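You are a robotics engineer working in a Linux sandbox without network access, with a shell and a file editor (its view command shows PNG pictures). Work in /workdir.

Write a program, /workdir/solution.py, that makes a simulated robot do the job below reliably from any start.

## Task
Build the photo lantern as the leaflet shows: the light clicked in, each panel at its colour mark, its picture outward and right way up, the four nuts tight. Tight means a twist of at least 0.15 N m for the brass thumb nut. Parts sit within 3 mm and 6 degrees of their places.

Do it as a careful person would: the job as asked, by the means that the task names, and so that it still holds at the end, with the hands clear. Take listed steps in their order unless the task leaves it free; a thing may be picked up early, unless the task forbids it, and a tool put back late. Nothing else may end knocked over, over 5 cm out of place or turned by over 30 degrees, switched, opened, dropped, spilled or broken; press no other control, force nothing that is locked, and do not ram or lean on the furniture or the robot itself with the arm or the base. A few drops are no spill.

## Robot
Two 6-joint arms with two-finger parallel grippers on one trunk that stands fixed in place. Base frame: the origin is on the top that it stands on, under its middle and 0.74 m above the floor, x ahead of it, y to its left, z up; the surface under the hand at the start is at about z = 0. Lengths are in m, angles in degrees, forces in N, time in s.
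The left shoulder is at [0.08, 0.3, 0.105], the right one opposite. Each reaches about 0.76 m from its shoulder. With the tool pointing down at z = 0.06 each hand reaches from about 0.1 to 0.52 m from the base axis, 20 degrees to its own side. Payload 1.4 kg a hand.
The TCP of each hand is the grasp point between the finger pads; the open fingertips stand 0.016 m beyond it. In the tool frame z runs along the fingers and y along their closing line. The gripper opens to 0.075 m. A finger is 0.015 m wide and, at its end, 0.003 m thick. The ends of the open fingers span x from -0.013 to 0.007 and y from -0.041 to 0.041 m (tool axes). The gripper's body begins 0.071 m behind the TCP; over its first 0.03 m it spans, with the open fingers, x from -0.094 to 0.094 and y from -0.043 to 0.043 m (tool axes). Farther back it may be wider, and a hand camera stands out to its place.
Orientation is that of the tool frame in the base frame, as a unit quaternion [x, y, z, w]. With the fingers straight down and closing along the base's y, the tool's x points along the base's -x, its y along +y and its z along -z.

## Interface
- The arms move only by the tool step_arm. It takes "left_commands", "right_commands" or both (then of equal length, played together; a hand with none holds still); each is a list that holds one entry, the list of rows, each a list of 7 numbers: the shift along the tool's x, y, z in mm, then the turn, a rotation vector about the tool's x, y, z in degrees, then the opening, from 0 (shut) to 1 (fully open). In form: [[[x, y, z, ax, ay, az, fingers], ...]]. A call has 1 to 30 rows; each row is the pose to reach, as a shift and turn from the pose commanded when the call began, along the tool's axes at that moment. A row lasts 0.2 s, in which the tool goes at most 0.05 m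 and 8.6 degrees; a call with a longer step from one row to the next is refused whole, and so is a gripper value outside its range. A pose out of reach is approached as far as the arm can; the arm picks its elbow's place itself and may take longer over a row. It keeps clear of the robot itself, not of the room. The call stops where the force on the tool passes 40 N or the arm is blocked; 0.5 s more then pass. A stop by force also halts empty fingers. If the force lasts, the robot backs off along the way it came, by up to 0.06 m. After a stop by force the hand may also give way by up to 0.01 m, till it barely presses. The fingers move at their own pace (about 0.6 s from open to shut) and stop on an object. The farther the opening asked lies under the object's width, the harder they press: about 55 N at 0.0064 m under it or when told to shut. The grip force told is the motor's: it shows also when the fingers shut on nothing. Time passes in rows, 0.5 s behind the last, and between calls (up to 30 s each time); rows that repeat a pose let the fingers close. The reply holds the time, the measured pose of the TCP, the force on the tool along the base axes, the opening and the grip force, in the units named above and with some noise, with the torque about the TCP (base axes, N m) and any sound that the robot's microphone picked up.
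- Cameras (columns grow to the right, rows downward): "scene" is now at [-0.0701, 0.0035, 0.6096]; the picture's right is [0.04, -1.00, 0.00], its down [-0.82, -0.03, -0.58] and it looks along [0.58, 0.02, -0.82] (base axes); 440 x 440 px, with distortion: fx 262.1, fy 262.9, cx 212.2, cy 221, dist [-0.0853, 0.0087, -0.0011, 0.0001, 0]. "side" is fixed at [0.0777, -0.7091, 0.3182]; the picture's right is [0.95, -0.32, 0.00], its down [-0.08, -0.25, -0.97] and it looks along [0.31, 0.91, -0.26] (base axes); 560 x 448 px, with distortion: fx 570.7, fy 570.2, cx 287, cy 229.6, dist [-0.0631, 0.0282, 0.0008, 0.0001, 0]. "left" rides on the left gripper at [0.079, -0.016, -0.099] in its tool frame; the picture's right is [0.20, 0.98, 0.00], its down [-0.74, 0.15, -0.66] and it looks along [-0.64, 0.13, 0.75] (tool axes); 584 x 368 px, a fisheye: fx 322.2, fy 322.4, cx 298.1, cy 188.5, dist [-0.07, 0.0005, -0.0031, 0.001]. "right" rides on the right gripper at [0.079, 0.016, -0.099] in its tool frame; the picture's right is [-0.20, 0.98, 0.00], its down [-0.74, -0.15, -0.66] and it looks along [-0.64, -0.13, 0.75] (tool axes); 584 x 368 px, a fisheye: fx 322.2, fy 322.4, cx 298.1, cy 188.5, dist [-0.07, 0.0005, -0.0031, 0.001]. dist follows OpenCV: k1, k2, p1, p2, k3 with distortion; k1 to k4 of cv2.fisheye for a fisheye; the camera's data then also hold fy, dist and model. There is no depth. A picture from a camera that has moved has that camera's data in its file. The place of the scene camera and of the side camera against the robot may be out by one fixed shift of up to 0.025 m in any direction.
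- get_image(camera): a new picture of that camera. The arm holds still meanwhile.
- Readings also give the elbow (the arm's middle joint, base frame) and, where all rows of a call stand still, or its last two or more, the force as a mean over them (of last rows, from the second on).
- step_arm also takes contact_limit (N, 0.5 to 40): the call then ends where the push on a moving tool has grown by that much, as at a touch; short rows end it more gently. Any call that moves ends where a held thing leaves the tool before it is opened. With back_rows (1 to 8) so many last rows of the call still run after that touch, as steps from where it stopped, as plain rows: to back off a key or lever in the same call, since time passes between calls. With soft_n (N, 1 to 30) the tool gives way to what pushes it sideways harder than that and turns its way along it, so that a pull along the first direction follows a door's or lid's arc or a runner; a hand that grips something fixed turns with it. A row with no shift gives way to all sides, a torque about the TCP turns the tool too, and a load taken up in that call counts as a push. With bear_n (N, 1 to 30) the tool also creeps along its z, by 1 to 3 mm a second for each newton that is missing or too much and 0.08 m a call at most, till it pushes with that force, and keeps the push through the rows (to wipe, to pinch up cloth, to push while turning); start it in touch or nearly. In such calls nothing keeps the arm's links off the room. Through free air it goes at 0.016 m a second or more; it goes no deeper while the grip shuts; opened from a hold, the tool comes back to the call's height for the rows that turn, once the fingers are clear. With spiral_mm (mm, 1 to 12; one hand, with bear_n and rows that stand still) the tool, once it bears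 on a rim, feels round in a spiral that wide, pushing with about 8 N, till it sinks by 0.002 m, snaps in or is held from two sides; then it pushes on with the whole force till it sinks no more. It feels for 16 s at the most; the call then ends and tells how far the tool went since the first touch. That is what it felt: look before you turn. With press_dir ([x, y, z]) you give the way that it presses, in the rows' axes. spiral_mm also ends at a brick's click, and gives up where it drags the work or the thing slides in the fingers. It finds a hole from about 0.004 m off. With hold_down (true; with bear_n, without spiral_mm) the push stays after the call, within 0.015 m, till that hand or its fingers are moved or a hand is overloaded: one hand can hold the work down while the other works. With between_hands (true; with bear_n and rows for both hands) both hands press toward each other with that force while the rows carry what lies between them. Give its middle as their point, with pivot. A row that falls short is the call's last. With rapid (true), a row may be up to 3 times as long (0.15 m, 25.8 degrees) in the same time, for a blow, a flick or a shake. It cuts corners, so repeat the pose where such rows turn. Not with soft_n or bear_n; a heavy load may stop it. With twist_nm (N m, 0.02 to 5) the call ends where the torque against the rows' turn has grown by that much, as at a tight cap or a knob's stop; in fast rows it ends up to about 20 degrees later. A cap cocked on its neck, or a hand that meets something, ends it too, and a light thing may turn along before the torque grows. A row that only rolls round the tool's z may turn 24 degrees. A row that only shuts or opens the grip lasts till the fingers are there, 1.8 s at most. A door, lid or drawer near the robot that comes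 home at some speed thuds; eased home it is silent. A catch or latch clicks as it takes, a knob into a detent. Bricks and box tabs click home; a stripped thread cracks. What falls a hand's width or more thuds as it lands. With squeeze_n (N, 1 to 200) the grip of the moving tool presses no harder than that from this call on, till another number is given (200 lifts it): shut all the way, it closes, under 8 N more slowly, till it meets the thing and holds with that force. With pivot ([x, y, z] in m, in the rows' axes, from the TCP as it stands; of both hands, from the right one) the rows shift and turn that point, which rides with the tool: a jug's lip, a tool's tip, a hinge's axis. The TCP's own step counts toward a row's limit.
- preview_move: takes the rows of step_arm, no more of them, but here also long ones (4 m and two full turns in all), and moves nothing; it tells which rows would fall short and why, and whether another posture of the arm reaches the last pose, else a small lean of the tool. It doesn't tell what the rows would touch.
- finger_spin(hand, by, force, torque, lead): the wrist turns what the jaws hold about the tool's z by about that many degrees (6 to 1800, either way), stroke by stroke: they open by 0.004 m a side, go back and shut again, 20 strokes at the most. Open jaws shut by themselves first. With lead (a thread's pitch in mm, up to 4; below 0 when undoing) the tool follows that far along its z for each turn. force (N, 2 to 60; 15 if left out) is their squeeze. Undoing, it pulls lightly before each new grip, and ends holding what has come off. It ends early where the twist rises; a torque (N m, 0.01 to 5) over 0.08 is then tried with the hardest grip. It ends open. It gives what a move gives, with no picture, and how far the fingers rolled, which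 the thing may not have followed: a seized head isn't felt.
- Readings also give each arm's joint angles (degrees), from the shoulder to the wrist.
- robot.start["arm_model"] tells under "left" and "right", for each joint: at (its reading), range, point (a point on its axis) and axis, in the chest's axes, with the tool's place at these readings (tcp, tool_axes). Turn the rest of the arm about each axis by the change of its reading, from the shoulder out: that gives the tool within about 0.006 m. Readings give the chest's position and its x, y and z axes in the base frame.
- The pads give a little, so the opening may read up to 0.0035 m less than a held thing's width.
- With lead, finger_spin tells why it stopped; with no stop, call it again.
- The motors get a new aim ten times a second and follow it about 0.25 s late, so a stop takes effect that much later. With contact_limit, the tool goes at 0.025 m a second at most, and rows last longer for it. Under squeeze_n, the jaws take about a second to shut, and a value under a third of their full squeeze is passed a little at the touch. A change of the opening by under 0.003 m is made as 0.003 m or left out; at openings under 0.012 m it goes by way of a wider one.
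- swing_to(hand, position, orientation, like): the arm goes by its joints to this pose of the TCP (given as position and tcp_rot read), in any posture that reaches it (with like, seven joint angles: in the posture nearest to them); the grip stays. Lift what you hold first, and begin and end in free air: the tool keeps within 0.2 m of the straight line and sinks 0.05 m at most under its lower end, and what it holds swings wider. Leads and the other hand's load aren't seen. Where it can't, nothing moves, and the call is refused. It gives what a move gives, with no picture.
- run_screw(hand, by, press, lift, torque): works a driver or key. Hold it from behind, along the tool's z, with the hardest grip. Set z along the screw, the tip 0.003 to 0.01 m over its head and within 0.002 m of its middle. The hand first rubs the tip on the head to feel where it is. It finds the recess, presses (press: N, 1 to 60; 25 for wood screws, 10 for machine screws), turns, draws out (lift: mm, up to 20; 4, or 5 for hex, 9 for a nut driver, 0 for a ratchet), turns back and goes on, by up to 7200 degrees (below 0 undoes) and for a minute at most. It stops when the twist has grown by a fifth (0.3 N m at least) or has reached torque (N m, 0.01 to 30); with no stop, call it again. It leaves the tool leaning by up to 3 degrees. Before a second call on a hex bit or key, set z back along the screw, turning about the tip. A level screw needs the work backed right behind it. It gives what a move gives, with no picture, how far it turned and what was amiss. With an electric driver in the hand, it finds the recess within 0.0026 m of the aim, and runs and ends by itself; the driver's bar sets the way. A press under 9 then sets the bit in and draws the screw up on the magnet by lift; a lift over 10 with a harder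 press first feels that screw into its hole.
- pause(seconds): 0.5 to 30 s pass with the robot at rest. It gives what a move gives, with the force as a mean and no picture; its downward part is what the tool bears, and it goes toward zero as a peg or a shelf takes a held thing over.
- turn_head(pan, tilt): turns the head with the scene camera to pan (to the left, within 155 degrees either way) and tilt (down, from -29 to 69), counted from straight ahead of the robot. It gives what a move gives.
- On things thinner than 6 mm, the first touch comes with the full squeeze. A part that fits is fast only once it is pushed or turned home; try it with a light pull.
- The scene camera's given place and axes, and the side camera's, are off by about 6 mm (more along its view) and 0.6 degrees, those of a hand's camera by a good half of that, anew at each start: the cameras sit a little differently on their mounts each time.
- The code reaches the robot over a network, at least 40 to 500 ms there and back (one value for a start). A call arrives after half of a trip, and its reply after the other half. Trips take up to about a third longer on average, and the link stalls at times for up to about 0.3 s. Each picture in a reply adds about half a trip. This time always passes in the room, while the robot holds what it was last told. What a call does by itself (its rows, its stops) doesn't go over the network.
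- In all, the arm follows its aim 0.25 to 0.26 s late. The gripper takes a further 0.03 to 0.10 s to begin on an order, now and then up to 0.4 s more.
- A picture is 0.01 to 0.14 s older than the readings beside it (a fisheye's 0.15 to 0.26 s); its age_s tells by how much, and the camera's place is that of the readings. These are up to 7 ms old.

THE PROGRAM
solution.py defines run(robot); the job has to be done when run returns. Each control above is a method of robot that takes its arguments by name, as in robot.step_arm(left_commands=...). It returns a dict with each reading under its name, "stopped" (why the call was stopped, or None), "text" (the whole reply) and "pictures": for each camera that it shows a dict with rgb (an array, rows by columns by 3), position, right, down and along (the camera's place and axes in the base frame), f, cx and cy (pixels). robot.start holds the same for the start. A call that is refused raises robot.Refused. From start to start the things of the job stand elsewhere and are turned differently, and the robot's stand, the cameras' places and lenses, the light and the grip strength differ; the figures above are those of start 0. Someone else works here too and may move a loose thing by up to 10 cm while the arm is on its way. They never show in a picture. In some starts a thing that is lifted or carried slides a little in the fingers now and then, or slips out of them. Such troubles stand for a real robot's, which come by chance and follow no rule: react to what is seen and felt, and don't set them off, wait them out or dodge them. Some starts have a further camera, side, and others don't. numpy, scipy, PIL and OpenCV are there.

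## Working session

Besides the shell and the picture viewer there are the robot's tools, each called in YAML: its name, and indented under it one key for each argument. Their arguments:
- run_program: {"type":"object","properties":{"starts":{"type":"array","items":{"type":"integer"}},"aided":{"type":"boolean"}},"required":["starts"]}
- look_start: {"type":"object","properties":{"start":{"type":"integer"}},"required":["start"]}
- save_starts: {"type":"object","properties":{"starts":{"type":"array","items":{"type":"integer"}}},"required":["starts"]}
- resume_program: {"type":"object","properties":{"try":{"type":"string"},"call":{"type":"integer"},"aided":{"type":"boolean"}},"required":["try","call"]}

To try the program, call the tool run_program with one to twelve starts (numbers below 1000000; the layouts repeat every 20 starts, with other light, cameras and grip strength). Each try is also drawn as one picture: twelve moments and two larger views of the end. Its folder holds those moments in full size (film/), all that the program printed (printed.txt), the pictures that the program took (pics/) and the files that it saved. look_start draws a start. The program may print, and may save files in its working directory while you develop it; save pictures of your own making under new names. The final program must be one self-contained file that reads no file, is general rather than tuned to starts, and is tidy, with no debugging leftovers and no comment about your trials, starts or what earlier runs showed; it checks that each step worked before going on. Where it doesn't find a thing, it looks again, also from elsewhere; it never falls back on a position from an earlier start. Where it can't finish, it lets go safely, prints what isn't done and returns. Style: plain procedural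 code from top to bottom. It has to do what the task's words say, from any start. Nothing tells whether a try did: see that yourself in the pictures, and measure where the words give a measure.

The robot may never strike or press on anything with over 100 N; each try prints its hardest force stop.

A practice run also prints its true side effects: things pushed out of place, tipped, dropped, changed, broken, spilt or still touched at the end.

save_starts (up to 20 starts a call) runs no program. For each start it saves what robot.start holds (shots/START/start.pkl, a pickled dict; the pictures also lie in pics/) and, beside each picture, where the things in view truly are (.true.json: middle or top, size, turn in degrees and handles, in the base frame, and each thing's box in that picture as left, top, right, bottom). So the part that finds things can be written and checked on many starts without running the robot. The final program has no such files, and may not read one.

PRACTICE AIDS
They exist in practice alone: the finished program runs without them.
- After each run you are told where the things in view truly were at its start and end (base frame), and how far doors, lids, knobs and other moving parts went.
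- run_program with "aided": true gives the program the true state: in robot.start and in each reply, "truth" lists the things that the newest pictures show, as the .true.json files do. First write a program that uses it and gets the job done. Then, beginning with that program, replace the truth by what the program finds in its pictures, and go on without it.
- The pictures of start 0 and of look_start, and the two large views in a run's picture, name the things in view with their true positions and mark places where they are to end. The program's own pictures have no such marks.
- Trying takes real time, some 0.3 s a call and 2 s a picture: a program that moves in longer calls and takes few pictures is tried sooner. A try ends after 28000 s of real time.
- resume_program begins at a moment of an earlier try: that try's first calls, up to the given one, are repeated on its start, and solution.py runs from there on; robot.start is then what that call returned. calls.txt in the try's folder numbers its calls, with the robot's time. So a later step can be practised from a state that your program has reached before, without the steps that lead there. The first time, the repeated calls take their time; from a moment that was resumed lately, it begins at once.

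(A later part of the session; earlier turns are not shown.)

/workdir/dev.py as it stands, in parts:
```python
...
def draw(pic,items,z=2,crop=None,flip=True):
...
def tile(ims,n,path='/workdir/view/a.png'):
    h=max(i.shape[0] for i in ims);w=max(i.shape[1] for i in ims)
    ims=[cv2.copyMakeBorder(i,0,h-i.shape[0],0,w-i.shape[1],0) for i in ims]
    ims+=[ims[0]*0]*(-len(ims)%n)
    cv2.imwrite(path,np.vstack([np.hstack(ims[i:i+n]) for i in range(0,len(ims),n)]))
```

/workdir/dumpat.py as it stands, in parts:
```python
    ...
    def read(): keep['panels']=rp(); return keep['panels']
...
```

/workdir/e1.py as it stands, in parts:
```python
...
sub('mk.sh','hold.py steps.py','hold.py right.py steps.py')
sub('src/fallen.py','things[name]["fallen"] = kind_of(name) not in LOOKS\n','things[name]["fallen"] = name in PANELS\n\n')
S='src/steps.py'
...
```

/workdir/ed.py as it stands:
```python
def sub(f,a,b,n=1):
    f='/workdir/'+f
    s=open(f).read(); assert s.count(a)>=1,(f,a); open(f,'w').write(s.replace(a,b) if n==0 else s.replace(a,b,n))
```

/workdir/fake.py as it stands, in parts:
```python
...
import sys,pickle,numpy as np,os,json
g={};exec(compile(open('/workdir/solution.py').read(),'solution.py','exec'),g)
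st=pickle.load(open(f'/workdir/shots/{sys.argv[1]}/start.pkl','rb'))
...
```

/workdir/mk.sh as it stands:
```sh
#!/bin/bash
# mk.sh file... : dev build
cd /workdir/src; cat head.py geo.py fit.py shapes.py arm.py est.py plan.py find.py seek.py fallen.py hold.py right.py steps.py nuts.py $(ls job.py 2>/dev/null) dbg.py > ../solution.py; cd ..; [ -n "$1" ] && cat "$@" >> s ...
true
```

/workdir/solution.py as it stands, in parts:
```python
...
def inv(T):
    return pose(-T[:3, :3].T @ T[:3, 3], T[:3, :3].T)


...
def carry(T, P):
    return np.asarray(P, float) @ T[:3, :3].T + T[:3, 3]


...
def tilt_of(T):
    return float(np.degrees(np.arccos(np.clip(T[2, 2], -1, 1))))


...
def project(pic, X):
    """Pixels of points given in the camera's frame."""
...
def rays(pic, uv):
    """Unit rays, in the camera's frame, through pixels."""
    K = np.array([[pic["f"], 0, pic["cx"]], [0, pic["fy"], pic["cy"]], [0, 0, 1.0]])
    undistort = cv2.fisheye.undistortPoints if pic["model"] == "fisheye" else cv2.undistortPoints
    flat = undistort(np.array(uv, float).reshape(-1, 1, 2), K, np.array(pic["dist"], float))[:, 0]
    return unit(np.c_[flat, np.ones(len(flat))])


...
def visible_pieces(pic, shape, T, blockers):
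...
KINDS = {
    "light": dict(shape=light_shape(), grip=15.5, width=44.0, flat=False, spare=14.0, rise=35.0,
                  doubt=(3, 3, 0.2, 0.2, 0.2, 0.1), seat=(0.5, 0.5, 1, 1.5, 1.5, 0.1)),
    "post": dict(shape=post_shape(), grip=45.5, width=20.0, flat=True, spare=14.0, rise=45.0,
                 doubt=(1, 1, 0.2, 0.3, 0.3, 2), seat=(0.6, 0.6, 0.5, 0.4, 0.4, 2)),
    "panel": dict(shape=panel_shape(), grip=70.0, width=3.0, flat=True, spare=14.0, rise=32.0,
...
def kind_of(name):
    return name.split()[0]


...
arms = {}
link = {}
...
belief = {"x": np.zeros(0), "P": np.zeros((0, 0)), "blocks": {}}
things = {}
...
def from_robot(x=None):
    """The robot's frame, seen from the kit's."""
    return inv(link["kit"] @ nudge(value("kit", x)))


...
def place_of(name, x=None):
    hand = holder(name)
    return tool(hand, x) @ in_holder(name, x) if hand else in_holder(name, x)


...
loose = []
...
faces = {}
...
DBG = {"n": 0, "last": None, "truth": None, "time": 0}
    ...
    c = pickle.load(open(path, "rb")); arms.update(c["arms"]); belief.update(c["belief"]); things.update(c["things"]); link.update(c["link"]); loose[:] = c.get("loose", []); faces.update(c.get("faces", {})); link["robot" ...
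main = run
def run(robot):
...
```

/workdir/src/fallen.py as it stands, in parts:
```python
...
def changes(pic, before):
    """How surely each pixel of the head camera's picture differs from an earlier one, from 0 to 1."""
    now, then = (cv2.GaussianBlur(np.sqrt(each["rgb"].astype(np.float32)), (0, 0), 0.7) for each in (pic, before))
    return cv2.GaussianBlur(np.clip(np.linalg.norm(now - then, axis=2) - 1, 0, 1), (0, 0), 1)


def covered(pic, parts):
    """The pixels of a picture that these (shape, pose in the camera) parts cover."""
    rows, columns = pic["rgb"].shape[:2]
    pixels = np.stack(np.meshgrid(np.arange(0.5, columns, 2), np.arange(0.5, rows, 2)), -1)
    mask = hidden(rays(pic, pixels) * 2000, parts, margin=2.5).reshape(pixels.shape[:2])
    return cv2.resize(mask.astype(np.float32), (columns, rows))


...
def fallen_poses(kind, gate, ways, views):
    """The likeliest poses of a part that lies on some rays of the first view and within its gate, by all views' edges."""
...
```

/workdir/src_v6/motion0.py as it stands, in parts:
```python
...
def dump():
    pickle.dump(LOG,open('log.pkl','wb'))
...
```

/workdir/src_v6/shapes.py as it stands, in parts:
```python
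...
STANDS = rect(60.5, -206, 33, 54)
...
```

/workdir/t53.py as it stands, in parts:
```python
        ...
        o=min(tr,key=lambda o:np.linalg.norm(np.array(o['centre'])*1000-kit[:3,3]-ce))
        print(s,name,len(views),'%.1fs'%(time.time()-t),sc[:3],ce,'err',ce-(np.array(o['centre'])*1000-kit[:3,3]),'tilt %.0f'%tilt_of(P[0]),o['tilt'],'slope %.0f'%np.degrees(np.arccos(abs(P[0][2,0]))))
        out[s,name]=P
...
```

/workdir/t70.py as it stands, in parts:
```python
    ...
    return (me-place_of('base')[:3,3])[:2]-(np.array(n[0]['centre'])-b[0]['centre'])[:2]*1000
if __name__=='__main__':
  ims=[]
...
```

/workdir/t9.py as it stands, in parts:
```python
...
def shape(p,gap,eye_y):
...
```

```bash
cd /workdir && sed -n 150,302p src/fit.py; sleep 200; cat /tmp/t86.txt
```

```text
    return E[keep]


def colours(pic):
    """The picture's light as brightness, red against blue, and green against both."""
    if "colours" not in pic:
        mix = np.array([[0.58, 0.58, 0.58], [0.9, 0, -0.9], [-0.55, 1.1, -0.55]], np.float32)
        pic["colours"] = cv2.transform((pic["rgb"].astype(np.float32) / 255) ** GAMMA, mix)
    return pic["colours"]


def contrast_gain(light):
    """Scales a step of light at this brightness so that shade and full light count alike."""
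    level = (np.maximum(light, 0) / 1.74 + 0.002) ** (1 / GAMMA)
    return 255 / GAMMA * level ** (1 - GAMMA) * 150 / (444 * level + 50)


def piece_geometry(pic, E, T):
    """Pixel, half length, inward normal and half width of each piece in the picture."""
    uv = project(pic, carry(T, E[:, :3]))
    along = project(pic, carry(T, E[:, :3] + E[:, 3:6])) - uv
    normal = unit(along)[:, ::-1] * (1, -1)
    inward = ((project(pic, carry(T, E[:, :3] + E[:, 6:9] * 0.5)) - uv) * normal).sum(1) * 2
    normal[inward < 0] *= -1
    return uv, along, normal, np.abs(inward) * E[:, 12]


def edge_profiles(pic, E, T, reach):
    """How strong an edge each piece finds at every half pixel along its normal."""
    uv, along, normal, width = piece_geometry(pic, E, T)
    offsets = np.arange(-2 * reach, 2 * reach + 1) * 0.5
    kernel = np.arange(-5, 6) * np.exp(-np.arange(-5, 6) ** 2 / 5.0)
    kernel = (kernel / np.abs(kernel).sum() * 2).astype(np.float32)[None]
    wide = np.arange(-2 * reach - 5, 2 * reach + 6) * 0.5

    def strength(rows, shift, sign):
        line = uv[rows, None] + normal[rows, None] * (wide[None] + shift[:, None])[..., None]
        profile = sum(sample(colours(pic), line + along[rows, None] * k) for k in (-0.8, -0.4, 0, 0.4, 0.8)) / 5
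        slope = cv2.filter2D(profile, -1, kernel)[:, 5:-5] * sign
        tint = E[rows, None, 9:12]
        value = np.where(tint.any(2), np.maximum((slope * tint).sum(2), 0), np.linalg.norm(slope, axis=2))
        return value * contrast_gain(profile[..., 0].mean(1, keepdims=True))

    out = strength(np.arange(len(E)), -width, 1)
    thin = np.nonzero(width > 0)[0]
    if len(thin):
        out[thin] = np.sqrt(out[thin] * strength(thin, width[thin], -1))
    return uv, normal, offsets, out


def find_edges(pic, E, T, reach):
    """For each piece: the edge's pixel, its normal, and how far it can be trusted (0 to 1)."""
    uv, normal, offsets, g = edge_profiles(pic, E, T, reach)
    left, middle, right = g[:, :-2], g[:, 1:-1], g[:, 2:]
    score = np.where((middle > left) & (middle >= right), middle / (middle + 25), 0)
    score *= np.exp(-0.7 * (offsets[1:-1] / reach) ** 2)
    best = score.argmax(1)
    rows = np.arange(len(E))
    a, b, c = left[rows, best], middle[rows, best], right[rows, best]
    shift = offsets[best + 1] + 0.25 * (a - c) / np.minimum(a - 2 * b + c, -1e-6)
    trust = np.clip((b - 4) / 12, 0, 1) * (score[rows, best] > 0)
    return uv + normal * np.where(trust > 0, shift, 0)[:, None], normal, trust


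def edge_maps(pic, blur):
    """Edge strength (0 to 1) across eight directions, spread over blur pixels."""
    key = ("maps", blur)
    if key not in pic:
        if "slopes" not in pic:
            image = cv2.GaussianBlur(colours(pic), (0, 0), 1.0)
            scale = contrast_gain(cv2.blur(image[..., 0], (9, 9)))[..., None] / 3
            dx, dy = cv2.Sobel(image, -1, 1, 0) * scale, cv2.Sobel(image, -1, 0, 1) * scale
            size = np.sqrt((dx * dx + dy * dy).sum(2))
            way = 0.5 * np.arctan2(2 * (dx * dy).sum(2), (dx * dx - dy * dy).sum(2))
            size = np.maximum(size - 4, 0)
            pic["slopes"] = [size / (size + 15) * np.cos(way - k * np.pi / 8) ** 8 for k in range(8)]
        pic[key] = np.array([cv2.GaussianBlur(m, (0, 0), blur) - 0.7 * cv2.GaussianBlur(m, (0, 0), 2 * blur + 3)
                             for m in pic["slopes"]], np.float32)
    return pic[key]


def search(views, x, sigma, tries=1500):
    """The parameters near x at which the shapes lie best on the pictures' edges, found by sampling."""
    n = len(x)
    parts = []
    for pic, shape, place, blockers in views:
        E = visible_pieces(pic, shape, place(x), blockers)
        if len(E):
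            E = E[:: len(E) // 260 + 1]
            uv, _, normal, _ = piece_geometry(pic, E, place(x))
            moves = np.array([(project(pic, carry(place(x + d * 0.1), E[:, :3])) - uv) * 10
                              for d in np.diag(sigma)], np.float32)
            way = np.round(np.arctan2(normal[:, 1], normal[:, 0]) * 8 / np.pi).astype(int) % 8
            parts.append((pic, uv.astype(np.float32), moves, way))
    if not parts:
        return x
    reach = max(np.sqrt((m ** 2).sum((0, 2)).mean()) for _, _, m, _ in parts)
    chance = np.random.default_rng(0)
    seeds = np.zeros((1, n))
    spread = 1.1
    for blur in [b for b in (6.0, 3.0) if reach > 2 * b] + [1.5, 1.0]:
        draws = chance.standard_normal((tries, n)) * spread * chance.uniform(0.3, 1.2, (tries, 1))
        guesses = np.vstack([seeds, seeds[chance.integers(len(seeds), size=tries)] + draws]).astype(np.float32)
        score = -0.002 * (guesses ** 2).sum(1) / blur
        for pic, uv, moves, way in parts:
            maps = edge_maps(pic, blur)
            at = uv + np.tensordot(guesses, moves, 1) + 0.5
            column = np.clip(at[..., 0], 0, maps.shape[2] - 1).astype(int)
            row = np.clip(at[..., 1], 0, maps.shape[1] - 1).astype(int)
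            score += maps[way, row, column].sum(1) / sum(len(p[1]) for p in parts)
        seeds = guesses[np.argsort(-score)[:12]]
        spread = min(spread * 0.6, 1.2 * blur / reach)
    return x + seeds[0] * sigma


def fit(views, sigma, start=None, reaches=(4, 3, 2), wide=False):
    """Fits parameters x, each expected within its sigma of zero, so that shapes lie on edges.

    A view is (picture, shape, place, blockers), where place(x) is the shape's pose in the camera.
    Returns x, its covariance, the share of edge pieces found and their number."""
    sigma = np.array(sigma, float)
    x = np.zeros(len(sigma)) if start is None else np.array(start, float)
    if wide:
        x = search(views, x, sigma)
    prior = np.diag(sigma ** -2.0)
    stiffness, share, count = prior, 0.0, 0
    for reach in reaches:
        marks = []
        for pic, shape, place, blockers in views:
            E = visible_pieces(pic, shape, place(x), blockers)
            if len(E):
                marks.append((pic, E[:, :3], place, *find_edges(pic, E, place(x), reach)))
        if not marks:
            break
        trust = np.concatenate([m[5] for m in marks])

        def misses(y):
            return np.concatenate([((project(pic, carry(place(y), P)) - uv) * normal).sum(1)
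                                   for pic, P, place, uv, normal, _ in marks])

        first = misses(x)
        slope = np.array([(misses(x + d * 0.01) - first) / (d.sum() * 0.01) for d in np.diag(sigma)]).T
        step = np.zeros(len(x))
        for scale in np.geomspace(reach / 2, max(0.45, reach / 5), 6):
            weight = trust / (1 + ((first + slope @ step) / scale) ** 2) ** 2 / 0.7 ** 2
            stiffness = slope.T @ (slope * weight[:, None]) + prior
            step = -np.linalg.solve(stiffness, slope.T @ (weight * first) + prior @ x)
        x = x + step
        found = (np.abs(first + slope @ step) < 0.9) & (trust > 0.15)
        share, count = found.mean(), int(found.sum())
    return x, np.linalg.inv(stiffness), share, count


027_start113 post 2 17
023_start9 post 1 119
023_start9 post 2 176
023_start9 TypeError("can't multiply sequence by non-int of type 'numpy.bool'")
023_start12 post 1 120
023_start12 post 2 180
023_start12 TypeError("can't multiply sequence by non-int of type 'numpy.bool'")
023_start3 post 1 123
023_start3 TypeError("can't multiply sequence by non-int of type 'numpy.bool'")
023_start16 post 1 119
023_start16 post 2 185
023_start16 TypeError("can't multiply sequence by non-int of type 'numpy.bool'")
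```

```bash
cd /workdir && python3 - <<'E'
from ed import sub
sub('src/fallen.py','''    return cv2.GaussianBlur(np.clip(np.linalg.norm(now - then, axis=2) - 1, 0, 1), (0, 0), 1)
''','''    step = np.linalg.norm(now - then, axis=2)
    sure = np.clip(step / (2 * np.median(step) + 0.2) - 1, 0, 1)
    return cv2.GaussianBlur(cv2.morphologyEx(sure, cv2.MORPH_CLOSE, np.ones((3, 3))), (0, 0), 1)
''')
E
cat > t87.py <<'E'
import sys,pickle,glob,time,os
os.system('cd /workdir && ./mk.sh') if __name__=='__main__' and not os.environ.get('NOMK') else 0
exec(open('/workdir/solution.py').read().split("main = run")[0]); DBG['logfile']='/tmp/t87.log'
import dev
def load(f):
    d=pickle.load(open(f,'rb')); arms.update(d['arms']); belief.update(d['belief']); things.clear(); things.update(d['things']); link.update(d['link']); loose[:]=d['loose']; faces.update(d['faces'])
    class R:
        start=d['start']; Refused=ValueError
    link['robot']=R; return d
def true_of(d):
    kind=kind_of(d['name']); tr=[o for o in d['truth'] if kind in o['name'] and 'kit' not in o['name']]
    cs=[carry(from_robot(),np.array(o['centre'])*1000) for o in tr]
    known=[carry(place_of(n),things[n]['shape']['centre']) for n in things if kind_of(n)==kind and n!=d['name']]
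    k=np.argmax([min(np.linalg.norm(c-x) for x in known) for c in cs]); return cs[k],tr[k].get('tilt',0)
def gate_of(d):
    pic,T,free=d['views'][0]; shape=KINDS[kind_of(d['name'])]['shape']; before,start=d['before']
    old=covered(pic,[(shape,T@start)]); changed=np.minimum(changes(pic,before),1-old)
    gate=np.maximum(changed,0.65*np.maximum(old,1-free)); rows,columns=np.nonzero(gate>.6)
    ways,eye=rays(pic,np.c_[columns,rows])@T[:3,:3],inv(T)[:3,3]; spots=eye+ways*(30-eye[2])/ways[:,2:]
    un=(changed[rows,columns]>.8)&(np.abs(spots[:,0]+30)<230)&(np.abs(spots[:,1])<420)
    return gate,ways,spots,un
if __name__=='__main__':
    ims=[]
    for f in sorted(glob.glob('fall/*%s*.pkl'%sys.argv[1])):
        d=load(f); kind=kind_of(d['name']); shape=KINDS[kind]['shape']; c,tilt=true_of(d); t=time.time()
        gate,ways,spots,un=gate_of(d)
        target=carry(fallen_poses(kind,gate,ways[un],d['views'][:1])[0],shape['centre']) if un.sum()>15 else carry(d['before'][1],shape['centre'])
        off=np.linalg.norm(spots-target,axis=1); P=fallen_poses(kind,gate,ways[off<off.min()+65],d['views'])
        err=[np.linalg.norm(carry(X,shape['centre'])-c) for X in P]
        print(f[5:-4],'true',c.round(),tilt,'un',un.sum(),'first %.0f'%np.linalg.norm(target-c),'err',np.round(err[:3]),'min %.0f@%d'%(min(err),np.argmin(err)),'tilt %.0f'%tilt_of(P[0]),'%.0fs'%(time.time()-t),flush=True)
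        row=[]
        for k,(p,V,_) in enumerate([d['views'][0]]+d['views'][:3]):
            if k==0: p=dict(p,rgb=np.dstack([gate*255]*3).astype(np.uint8))
            E=visible_pieces(p,shape,V@P[0],[]); cc=project(p,carry(V,c)); r=(75 if p['model']=='fisheye' else 65)*p['f']/np.linalg.norm(carry(V,c))+8
            im=dev.draw(p,[(E,V@P[0],(0,255,0))] if k>1 else [],66/r,(cc[0]-r,cc[1]-r,cc[0]+r,cc[1]+r)); o=np.zeros((132,132,3),np.uint8); im=im[:132,:132]; o[:im.shape[0],:im.shape[1]]=im
            if k==0: cv2.putText(o,f[14:-4],(2,12),0,.4,(255,255,0),1)
            row.append(o)
        ims+=(row+[row[0]*0]*3)[:4]
    dev.tile(ims,12)
E
sleep 240; cat /tmp/t86.txt | grep -v TypeE | tail -12; OMP_NUM_THREADS=1 python3 t87.py post
```

```text
023_start3 post 1 123
023_start16 post 1 119
023_start16 post 2 185
023_start15 post 2 451
023_start7 post 2 566
023_start19 post 1 211
023_start18 post 1 513
022_start8 panel 0 208
022_start8 panel 2 264
022_start8 panel 1 415
022_start8 panel 3 551
The lantern is built.
023_start12_post1 true [79. 83. 56.] 0 un 456 first 12 err [3. 2. 4.] min 2@6 tilt 0 5s
023_start12_post2 true [127.  87.  20.] 90 un 687 first 12 err [4. 1. 1.] min 1@1 tilt 91 5s
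023_start15_post2 true [127. 129.  20.] 90 un 565 first 55 err [ 5.  6. 15.] min 4@4 tilt 90 5s
023_start16_post1 true [ 58. -28.  72.] 5 un 474 first 17 err [4. 5. 5.] min 3@7 tilt 5 5s
023_start16_post2 true [ 87. 149.  20.] 90 un 250 first 55 err [5. 6. 8.] min 5@0 tilt 90 5s
023_start18_post1 true [138. 118.  20.] 90 un 542 first 32 err [2. 6. 9.] min 2@0 tilt 91 5s
023_start19_post1 true [ 40. 139.  20.] 90 un 676 first 42 err [5. 2. 4.] min 2@1 tilt 90 5s
023_start3_post1 true [172.  48.  10.] 90 un 602 first 41 err [6. 5. 4.] min 4@2 tilt 90 5s
023_start7_post2 true [131. 104.  20.] 90 un 718 first 24 err [6. 2. 5.] min 1@10 tilt 92 6s
023_start9_post1 true [ 95. 219.  55.] 23 un 369 first 36 err [4. 4. 5.] min 1@10 tilt 23 5s
023_start9_post2 true [126.  94.  20.] 90 un 839 first 15 err [4. 3. 3.] min 1@4 tilt 90 5s
027_start113_post2 true [84. 44. 24.] 90 un 689 first 40 err [2. 4. 7.] min 2@0 tilt 91 6s
```

```bash
cd /workdir && OMP_NUM_THREADS=1 python3 t87.py panel | sed 's/022_start//'
```

```text
0_panel0 true [ -25. -136.   19.] 80 un 1503 first 67 err [2. 3. 3.] min 2@0 tilt 80 6s
0_panel1 true [  4. -82.  29.] 97 un 1244 first 82 err [81. 81. 81.] min 80@11 tilt 97 7s
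0_panel2 true [-16. -98.  26.] 95 un 1243 first 9 err [2. 2. 3.] min 2@0 tilt 95 6sTraceback (most recent call last):
  File "/workdir/t87.py", line 25, in <module>
    d=load(f); kind=kind_of(d['name']); shape=KINDS[kind]['shape']; c,tilt=true_of(d); t=time.time()
                                                                           ~~~~~~~^^^
  File "/workdir/t87.py", line 14, in true_of
    k=np.argmax([min(np.linalg.norm(c-x) for x in known) for c in cs]); return cs[k],tr[k].get('tilt',0)
                 ~~~^^^^^^^^^^^^^^^^^^^^^^^^^^^^^^^^^^^^
ValueError: min() iterable argument is empty
```

View /workdir/view/a.png

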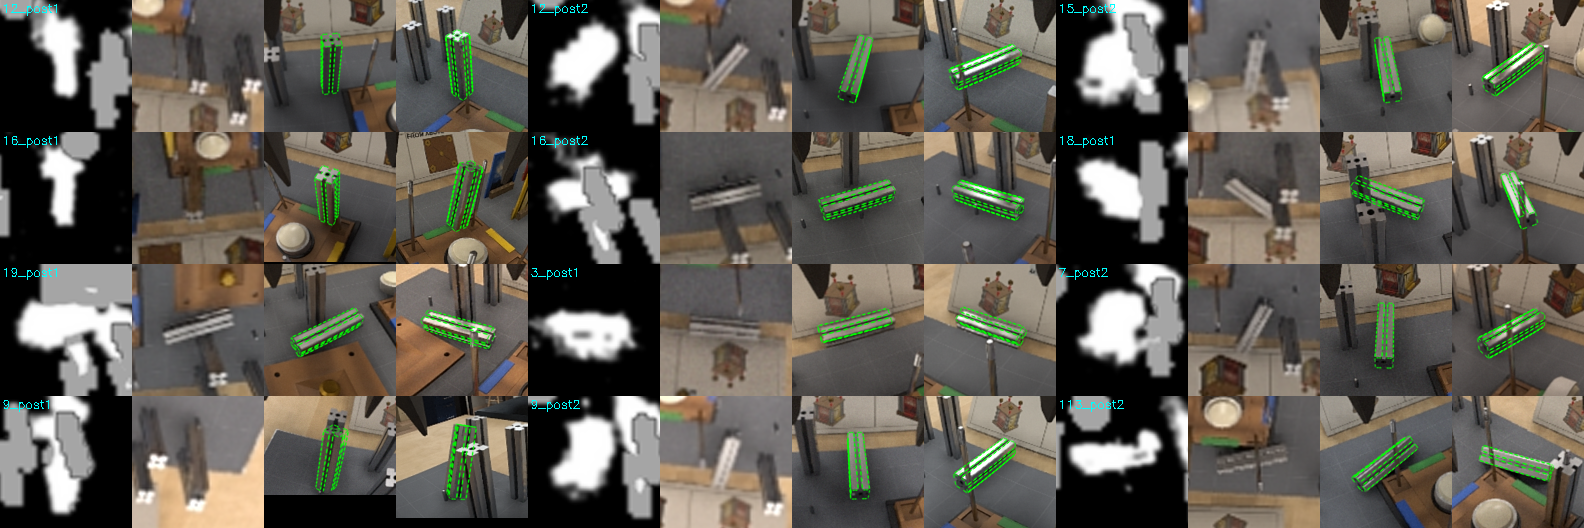

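```bash
cd /workdir && python3 - <<'E'
from ed import sub
sub('t87.py',"    known=[carry","""    if kind=='panel':
        o=min([o for o in d['start']['truth'] if 'panel' in o['name']],key=lambda o:np.hypot(*(carry(from_robot(),np.array(o['centre'])*1000)[:2]-STANDS[int(d['name'][-1])])))
        o=[x for x in tr if x['name']==o['name']]
        return (carry(from_robot(),np.array(o[0]['centre'])*1000),o[0].get('tilt',0)) if o else (np.zeros(3),-1)
    known=[carry""")
sub('t87.py',"        row=[]\n","        pickle.dump(P,open('/tmp/P_'+f[5:],'wb')); row=[]\n")
E
export OMP_NUM_THREADS=1; ./mk.sh; (NOMK=1 python3 t87.py post > /dev/null; ) & NOMK=1 python3 t87.py panel | sed 's/022_start//'; wait; cat fake2.py
```

```text
0_panel0 true [ -25. -136.   19.] 80 un 1503 first 67 err [2. 3. 3.] min 2@0 tilt 80 7s
0_panel1 true [ -13. -162.   23.] 83 un 1244 first 5 err [3. 5. 3.] min 3@2 tilt 97 6s
0_panel2 true [-16. -98.  26.] 95 un 1243 first 9 err [2. 2. 3.] min 2@0 tilt 95 6s
0_panel3 true [ 150. -244.   12.] 90 un 379 first 58 err [5. 4. 7.] min 2@9 tilt 89 6s
10_panel0 true [ 3. -7. 32.] 90 un 1057 first 76 err [3. 3. 4.] min 2@10 tilt 91 6s
10_panel1 true [  34. -152.   54.] 4 un 22 first 346 err [334. 334. 333.] min 331@11 tilt 143 6s
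10_panel2 true [ -23. -183.   12.] 90 un 1828 first 20 err [3. 3. 2.] min 2@2 tilt 90 7s
10_panel3 true [  47. -155.   38.] 70 un 867 first 9 err [4. 4. 4.] min 2@6 tilt 111 7s
1_panel0 true [-18.   8.  63.] 42 un 1443 first 66 err [45. 43. 46.] min 41@9 tilt 88 7s
1_panel1 true [  6. -76.  49.] 53 un 1796 first 45 err [2. 3. 3.] min 2@4 tilt 55 7s
1_panel2 true [ -69. -262.   25.] 90 un 2494 first 6 err [5. 5. 5.] min 4@11 tilt 90 6s
1_panel3 true [  20. -237.   25.] 91 un 1490 first 6 err [4. 4. 5.] min 3@5 tilt 90 7s
2_panel0 true [-157. -104.    7.] 92 un 1364 first 4 err [2. 3. 3.] min 2@0 tilt 90 7s
2_panel1 true [  15. -119.   24.] 95 un 1153 first 5 err [3. 4. 5.] min 2@8 tilt 85 7s
2_panel2 true [ -35. -202.   12.] 90 un 1120 first 11 err [3. 4. 5.] min 3@3 tilt 89 7s
2_panel3 true [-111.   48.   11.] 89 un 1305 first 43 err [3. 3. 2.] min 2@3 tilt 90 7s
4_panel1 true [  88. -130.   26.] 90 un 963 first 15 err [3. 3. 3.] min 2@3 tilt 92 7s
4_panel2 true [13.  1. 44.] 90 un 1663 first 143 err [151. 150. 156.] min 149@4 tilt 48 7s
4_panel3 true [ 171. -373.    2.] 90 un 580 first 21 err [2. 3. 3.] min 1@4 tilt 91 7s
8_panel0 true [ -32. -149.   19.] 90 un 1500 first 11 err [4. 4. 5.] min 3@4 tilt 90 7s
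8_panel1 true [-27. -27.  64.] 91 un 1368 first 130 err [127. 131. 135.] min 125@11 tilt 87 6s
8_panel2 true [ -28. -119.   20.] 96 un 1827 first 6 err [4. 4. 4.] min 4@2 tilt 95 7s
8_panel3 true [ 11. -99.  27.] 90 un 1426 first 15 err [4. 5. 5.] min 4@11 tilt 91 7s
"""fake2.py layout kind n: dry runs of the step for a part that lies anyhow"""
import sys,time
src=open('/workdir/fake.py').read(); exec(src[:src.index("r=R();g['run']")])
r=R(); g['link']['robot']=r; globals().update({k:v for k,v in g.items() if k not in('pick','press','R')})
find_kit(r); loose.extend(['light','roof',*NUTS]); survey('light'); kind=sys.argv[2]; rng=np.random.default_rng(int(sys.argv[1]))
import copy; keep=copy.deepcopy((arms,belief,things,r.T,r.q,r.a))
def insp(name,poses,least=0):
    T=place_of(name); put_loose(name,min(poses,key=lambda P:-(abs if kind=='post' else float)(P[:3,2]@T[:3,2])+abs(P[2,3]-T[2,3])/99)); return True
g['inspect']=insp
td=g['touch_down']
def td2(name,goal):
    try: td(name,goal); log('  TD ok',carry(goal,things[name]['shape']['centre']).round(),round(tilt_of(goal)),round(heading(goal[:3,2])),tool(holder(name))[:3,2])
    except Failed as e: log('  TD',e,six(goal).round()); raise
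g['touch_down']=td2
def stop(*a,**k): raise StopIteration
g['sink']=stop
for n in range(int(sys.argv[3])):
    c=copy.deepcopy(keep); [(d.clear(),d.update(e)) for d,e in zip((arms,belief,things,r.T,r.q,r.a),c)]; tried.clear(); open('log.txt','w')
    _,name,goal,fit_=[s for s in leaflet({}) if kind_of(s[1] or 'x')==kind][0]
    while True:
        x,y=rng.uniform(-130,165),rng.uniform(-100,250)*(1 if kind=='post' else rng.choice([-1,1])); ways=ways_to_lie(kind,x,y,rng.uniform(0,360)); ways=[w for w in ways if tilt_of(w)>25]
        T=ways[0] if rng.random()<.3 else ways[rng.integers(len(ways))]; P=carry(T,KINDS[kind]['shape']['points'])+(0,0,.6)
        if all(room_at(P,k)>0 for k in things if k!=name): break
    if len(sys.argv)>4 and str(n) not in sys.argv[4:]: continue
    put_loose(name,T); t=time.time()
    try: fit_(name,goal)
    except StopIteration: res='OK'
    except Failed as e: res='FAILED %s'%e
    print(sys.argv[1],carry(T,things[name]['shape']['centre']).round(),round(tilt_of(T)),round(heading(T[:3,2])),res,[l.split(name)[1].split()[0][:4]+l.split(name)[1].split()[1][0] for l in open('log.txt') if '] grip' in l],'%.0fs'%(time.time()-t),flush=True)
    if len(sys.argv)>4: print(''.join(l for l in open('log.txt') if 'TD' in l or '] grip' in l))
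```

View /workdir/view/a.png

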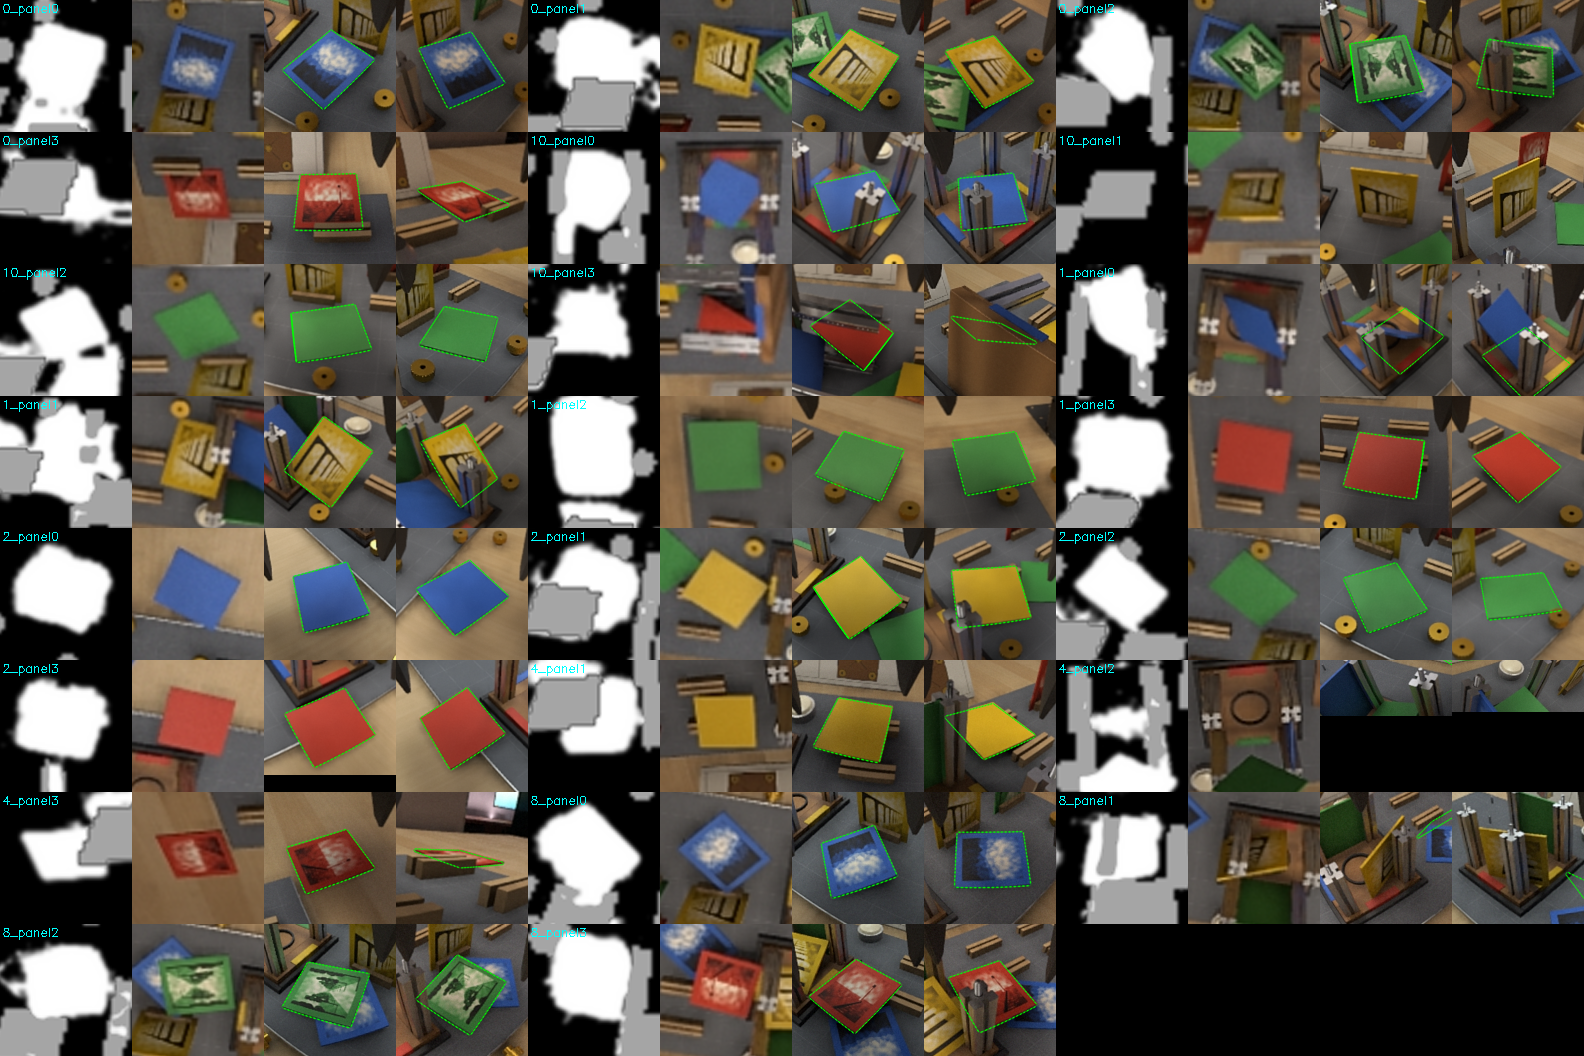

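```bash
cd /workdir && wc -l src/*.py && cat mk.sh && cat src/job.py
```

```text
   200 src/arm.py
    49 src/dbg.py
   260 src/est.py
    27 src/exp1.py
    17 src/exp10.py
    25 src/exp11.py
     3 src/exp12.py
    23 src/exp2.py
    13 src/exp20.py
    26 src/exp21.py
    23 src/exp22.py
    40 src/exp3.py
    28 src/exp30.py
    22 src/exp4.py
    10 src/exp40.py
    39 src/exp5.py
    18 src/exp6.py
    22 src/exp7.py
    63 src/exp8.py
    16 src/exp9.py
   152 src/fallen.py
   137 src/find.py
   302 src/fit.py
   100 src/geo.py
    10 src/head.py
   411 src/hold.py
   102 src/job.py
    75 src/motion0.py
   138 src/nuts.py
   268 src/plan.py
   100 src/right.py
   238 src/seek.py
   202 src/shapes.py
   210 src/steps.py
  3369 total
#!/bin/bash
# mk.sh file... : dev build
cd /workdir/src; cat head.py geo.py fit.py shapes.py arm.py est.py plan.py find.py seek.py fallen.py hold.py right.py steps.py nuts.py $(ls job.py 2>/dev/null) dbg.py > ../solution.py; cd ..; [ -n "$1" ] && cat "$@" >> solution.py
true
# ---------------------------------------------------------------- the job

def regroup(name):
    """After a failure: a part that has left the fingers may be at either end of its way, or else anywhere."""
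    if not holder(name):
        return
    try:
        check_hold(name)
        loosen(name, doubt_of(name, SLIDE / 3))
    except Failed:
        log("LOST", name)  #DBG
        spot, thing = place_of(name)[:2, 3], things[name]
        ends = [T for T in (thing["start"], thing.get("goal", thing["start"])) if np.hypot(*(spot - T[:2, 3])) < 15]
        if ends:
            put_loose(name, pose((*spot, ends[0][2, 3]), ends[0]))
        else:
            del things[name]


def place(name, goal, fit, again):
    """Fits a part at its goal, unless it is there already, and checks it."""
    def done():
        seen = sits(name, goal, 3.5 if name in NUTS else 2.0)
        return link["snapped"] if name == "light" else seen

    if not done():
        if not again and name not in loose:
            link["before"] = (survey(name)[0], place_of(name))
        elif not holder(name):
            locate(name, again)
        fit(name, goal)
        if not done():
            raise Failed("the %s doesn't sit in its place" % name)
    if name in loose:
        loose.remove(name)


def insist(name, goal, fit):
    """Does a step, and tries again after a failure."""
    tried.clear()
    for attempt in range(6):
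        try:
            place(name, goal, fit, attempt > 0)
            return tighten(name, goal[:2, 3]) if name in NUTS else None
        except Failed as trouble:
            log("FAILED", trouble)  #DBG
            regroup(name)
            if attempt == 5:
                raise


def leaflet(panels):
    """The steps in their order: the words for each, its part, the part's goal on the base, and how it is done."""
    steps = [("the light", "light", pose((0, 0, LIGHT_SEAT)), fit_light)]
    for n, (k, rod) in enumerate(((1, 3), (2, 0), (0, 2), (3, 1))):
        steps.append(("post %d" % (n + 1), POSTS[k], pose((*RODS[rod], FLOOR)), fit_post))
    for colour in ("blue", "green", "yellow", "red"):
        goal = pose(R=turn(SIDES[colour])) @ pose((45, 0, BASE_TOP))
        steps.append(("the %s panel" % colour, panels.get(colour), goal, fit_panel))
    steps.append(("the roof", "roof", pose((0, 0, POST_TOP)), fit_roof))
    for n, rod in enumerate(RODS[[0, 3, 1, 2]]):
        steps.append(("nut %d" % (n + 1), NUTS[n], pose((*rod, ROOF_TOP + 3)), set_nut))
    return steps


def stand_down():
    """Sets down what is still held, opens the fingers and parks both arms, as far as that can be done."""
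    for hand in HANDS:
        for name in load_of(hand):
            spots = free_spots(name, hand) + free_spots(name, other(hand))
            for goal in [*(resting(name, place_of(name)[:3, :3], spot) for spot in spots), things[name]["start"]]:
                with suppress(Failed):
                    touch_down(name, goal)
                    break
            with suppress(Failed):
                let_go(name, np.full(6, 5.0), 60, 14)
    for hand in HANDS:
        with suppress(Failed):
            set_jaws(hand, max(arms[hand]["jaws"], arms[hand]["gap"] + 10))
            rest(hand)


def run(robot):
    steps = leaflet({})
    try:
        find_kit(robot)
        checkpoint("kit")  #DBG
        loose.extend(["light", "roof", *NUTS])
        steps = leaflet(read_panels())
        steps = dev_steps(steps)  #DBG
        while steps:
            insist(*steps[0][1:])
            checkpoint(steps[0][1].replace(" ", ""))  #DBG
            steps.pop(0)
        print("The lantern is built.")
    except Failed as trouble:
        print("Stopped: %s. Not done: %s." % (trouble, ", ".join(step[0] for step in steps)))
        log("GAVE UP", trouble)  #DBG
    if "base" in things:
        stand_down()
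```

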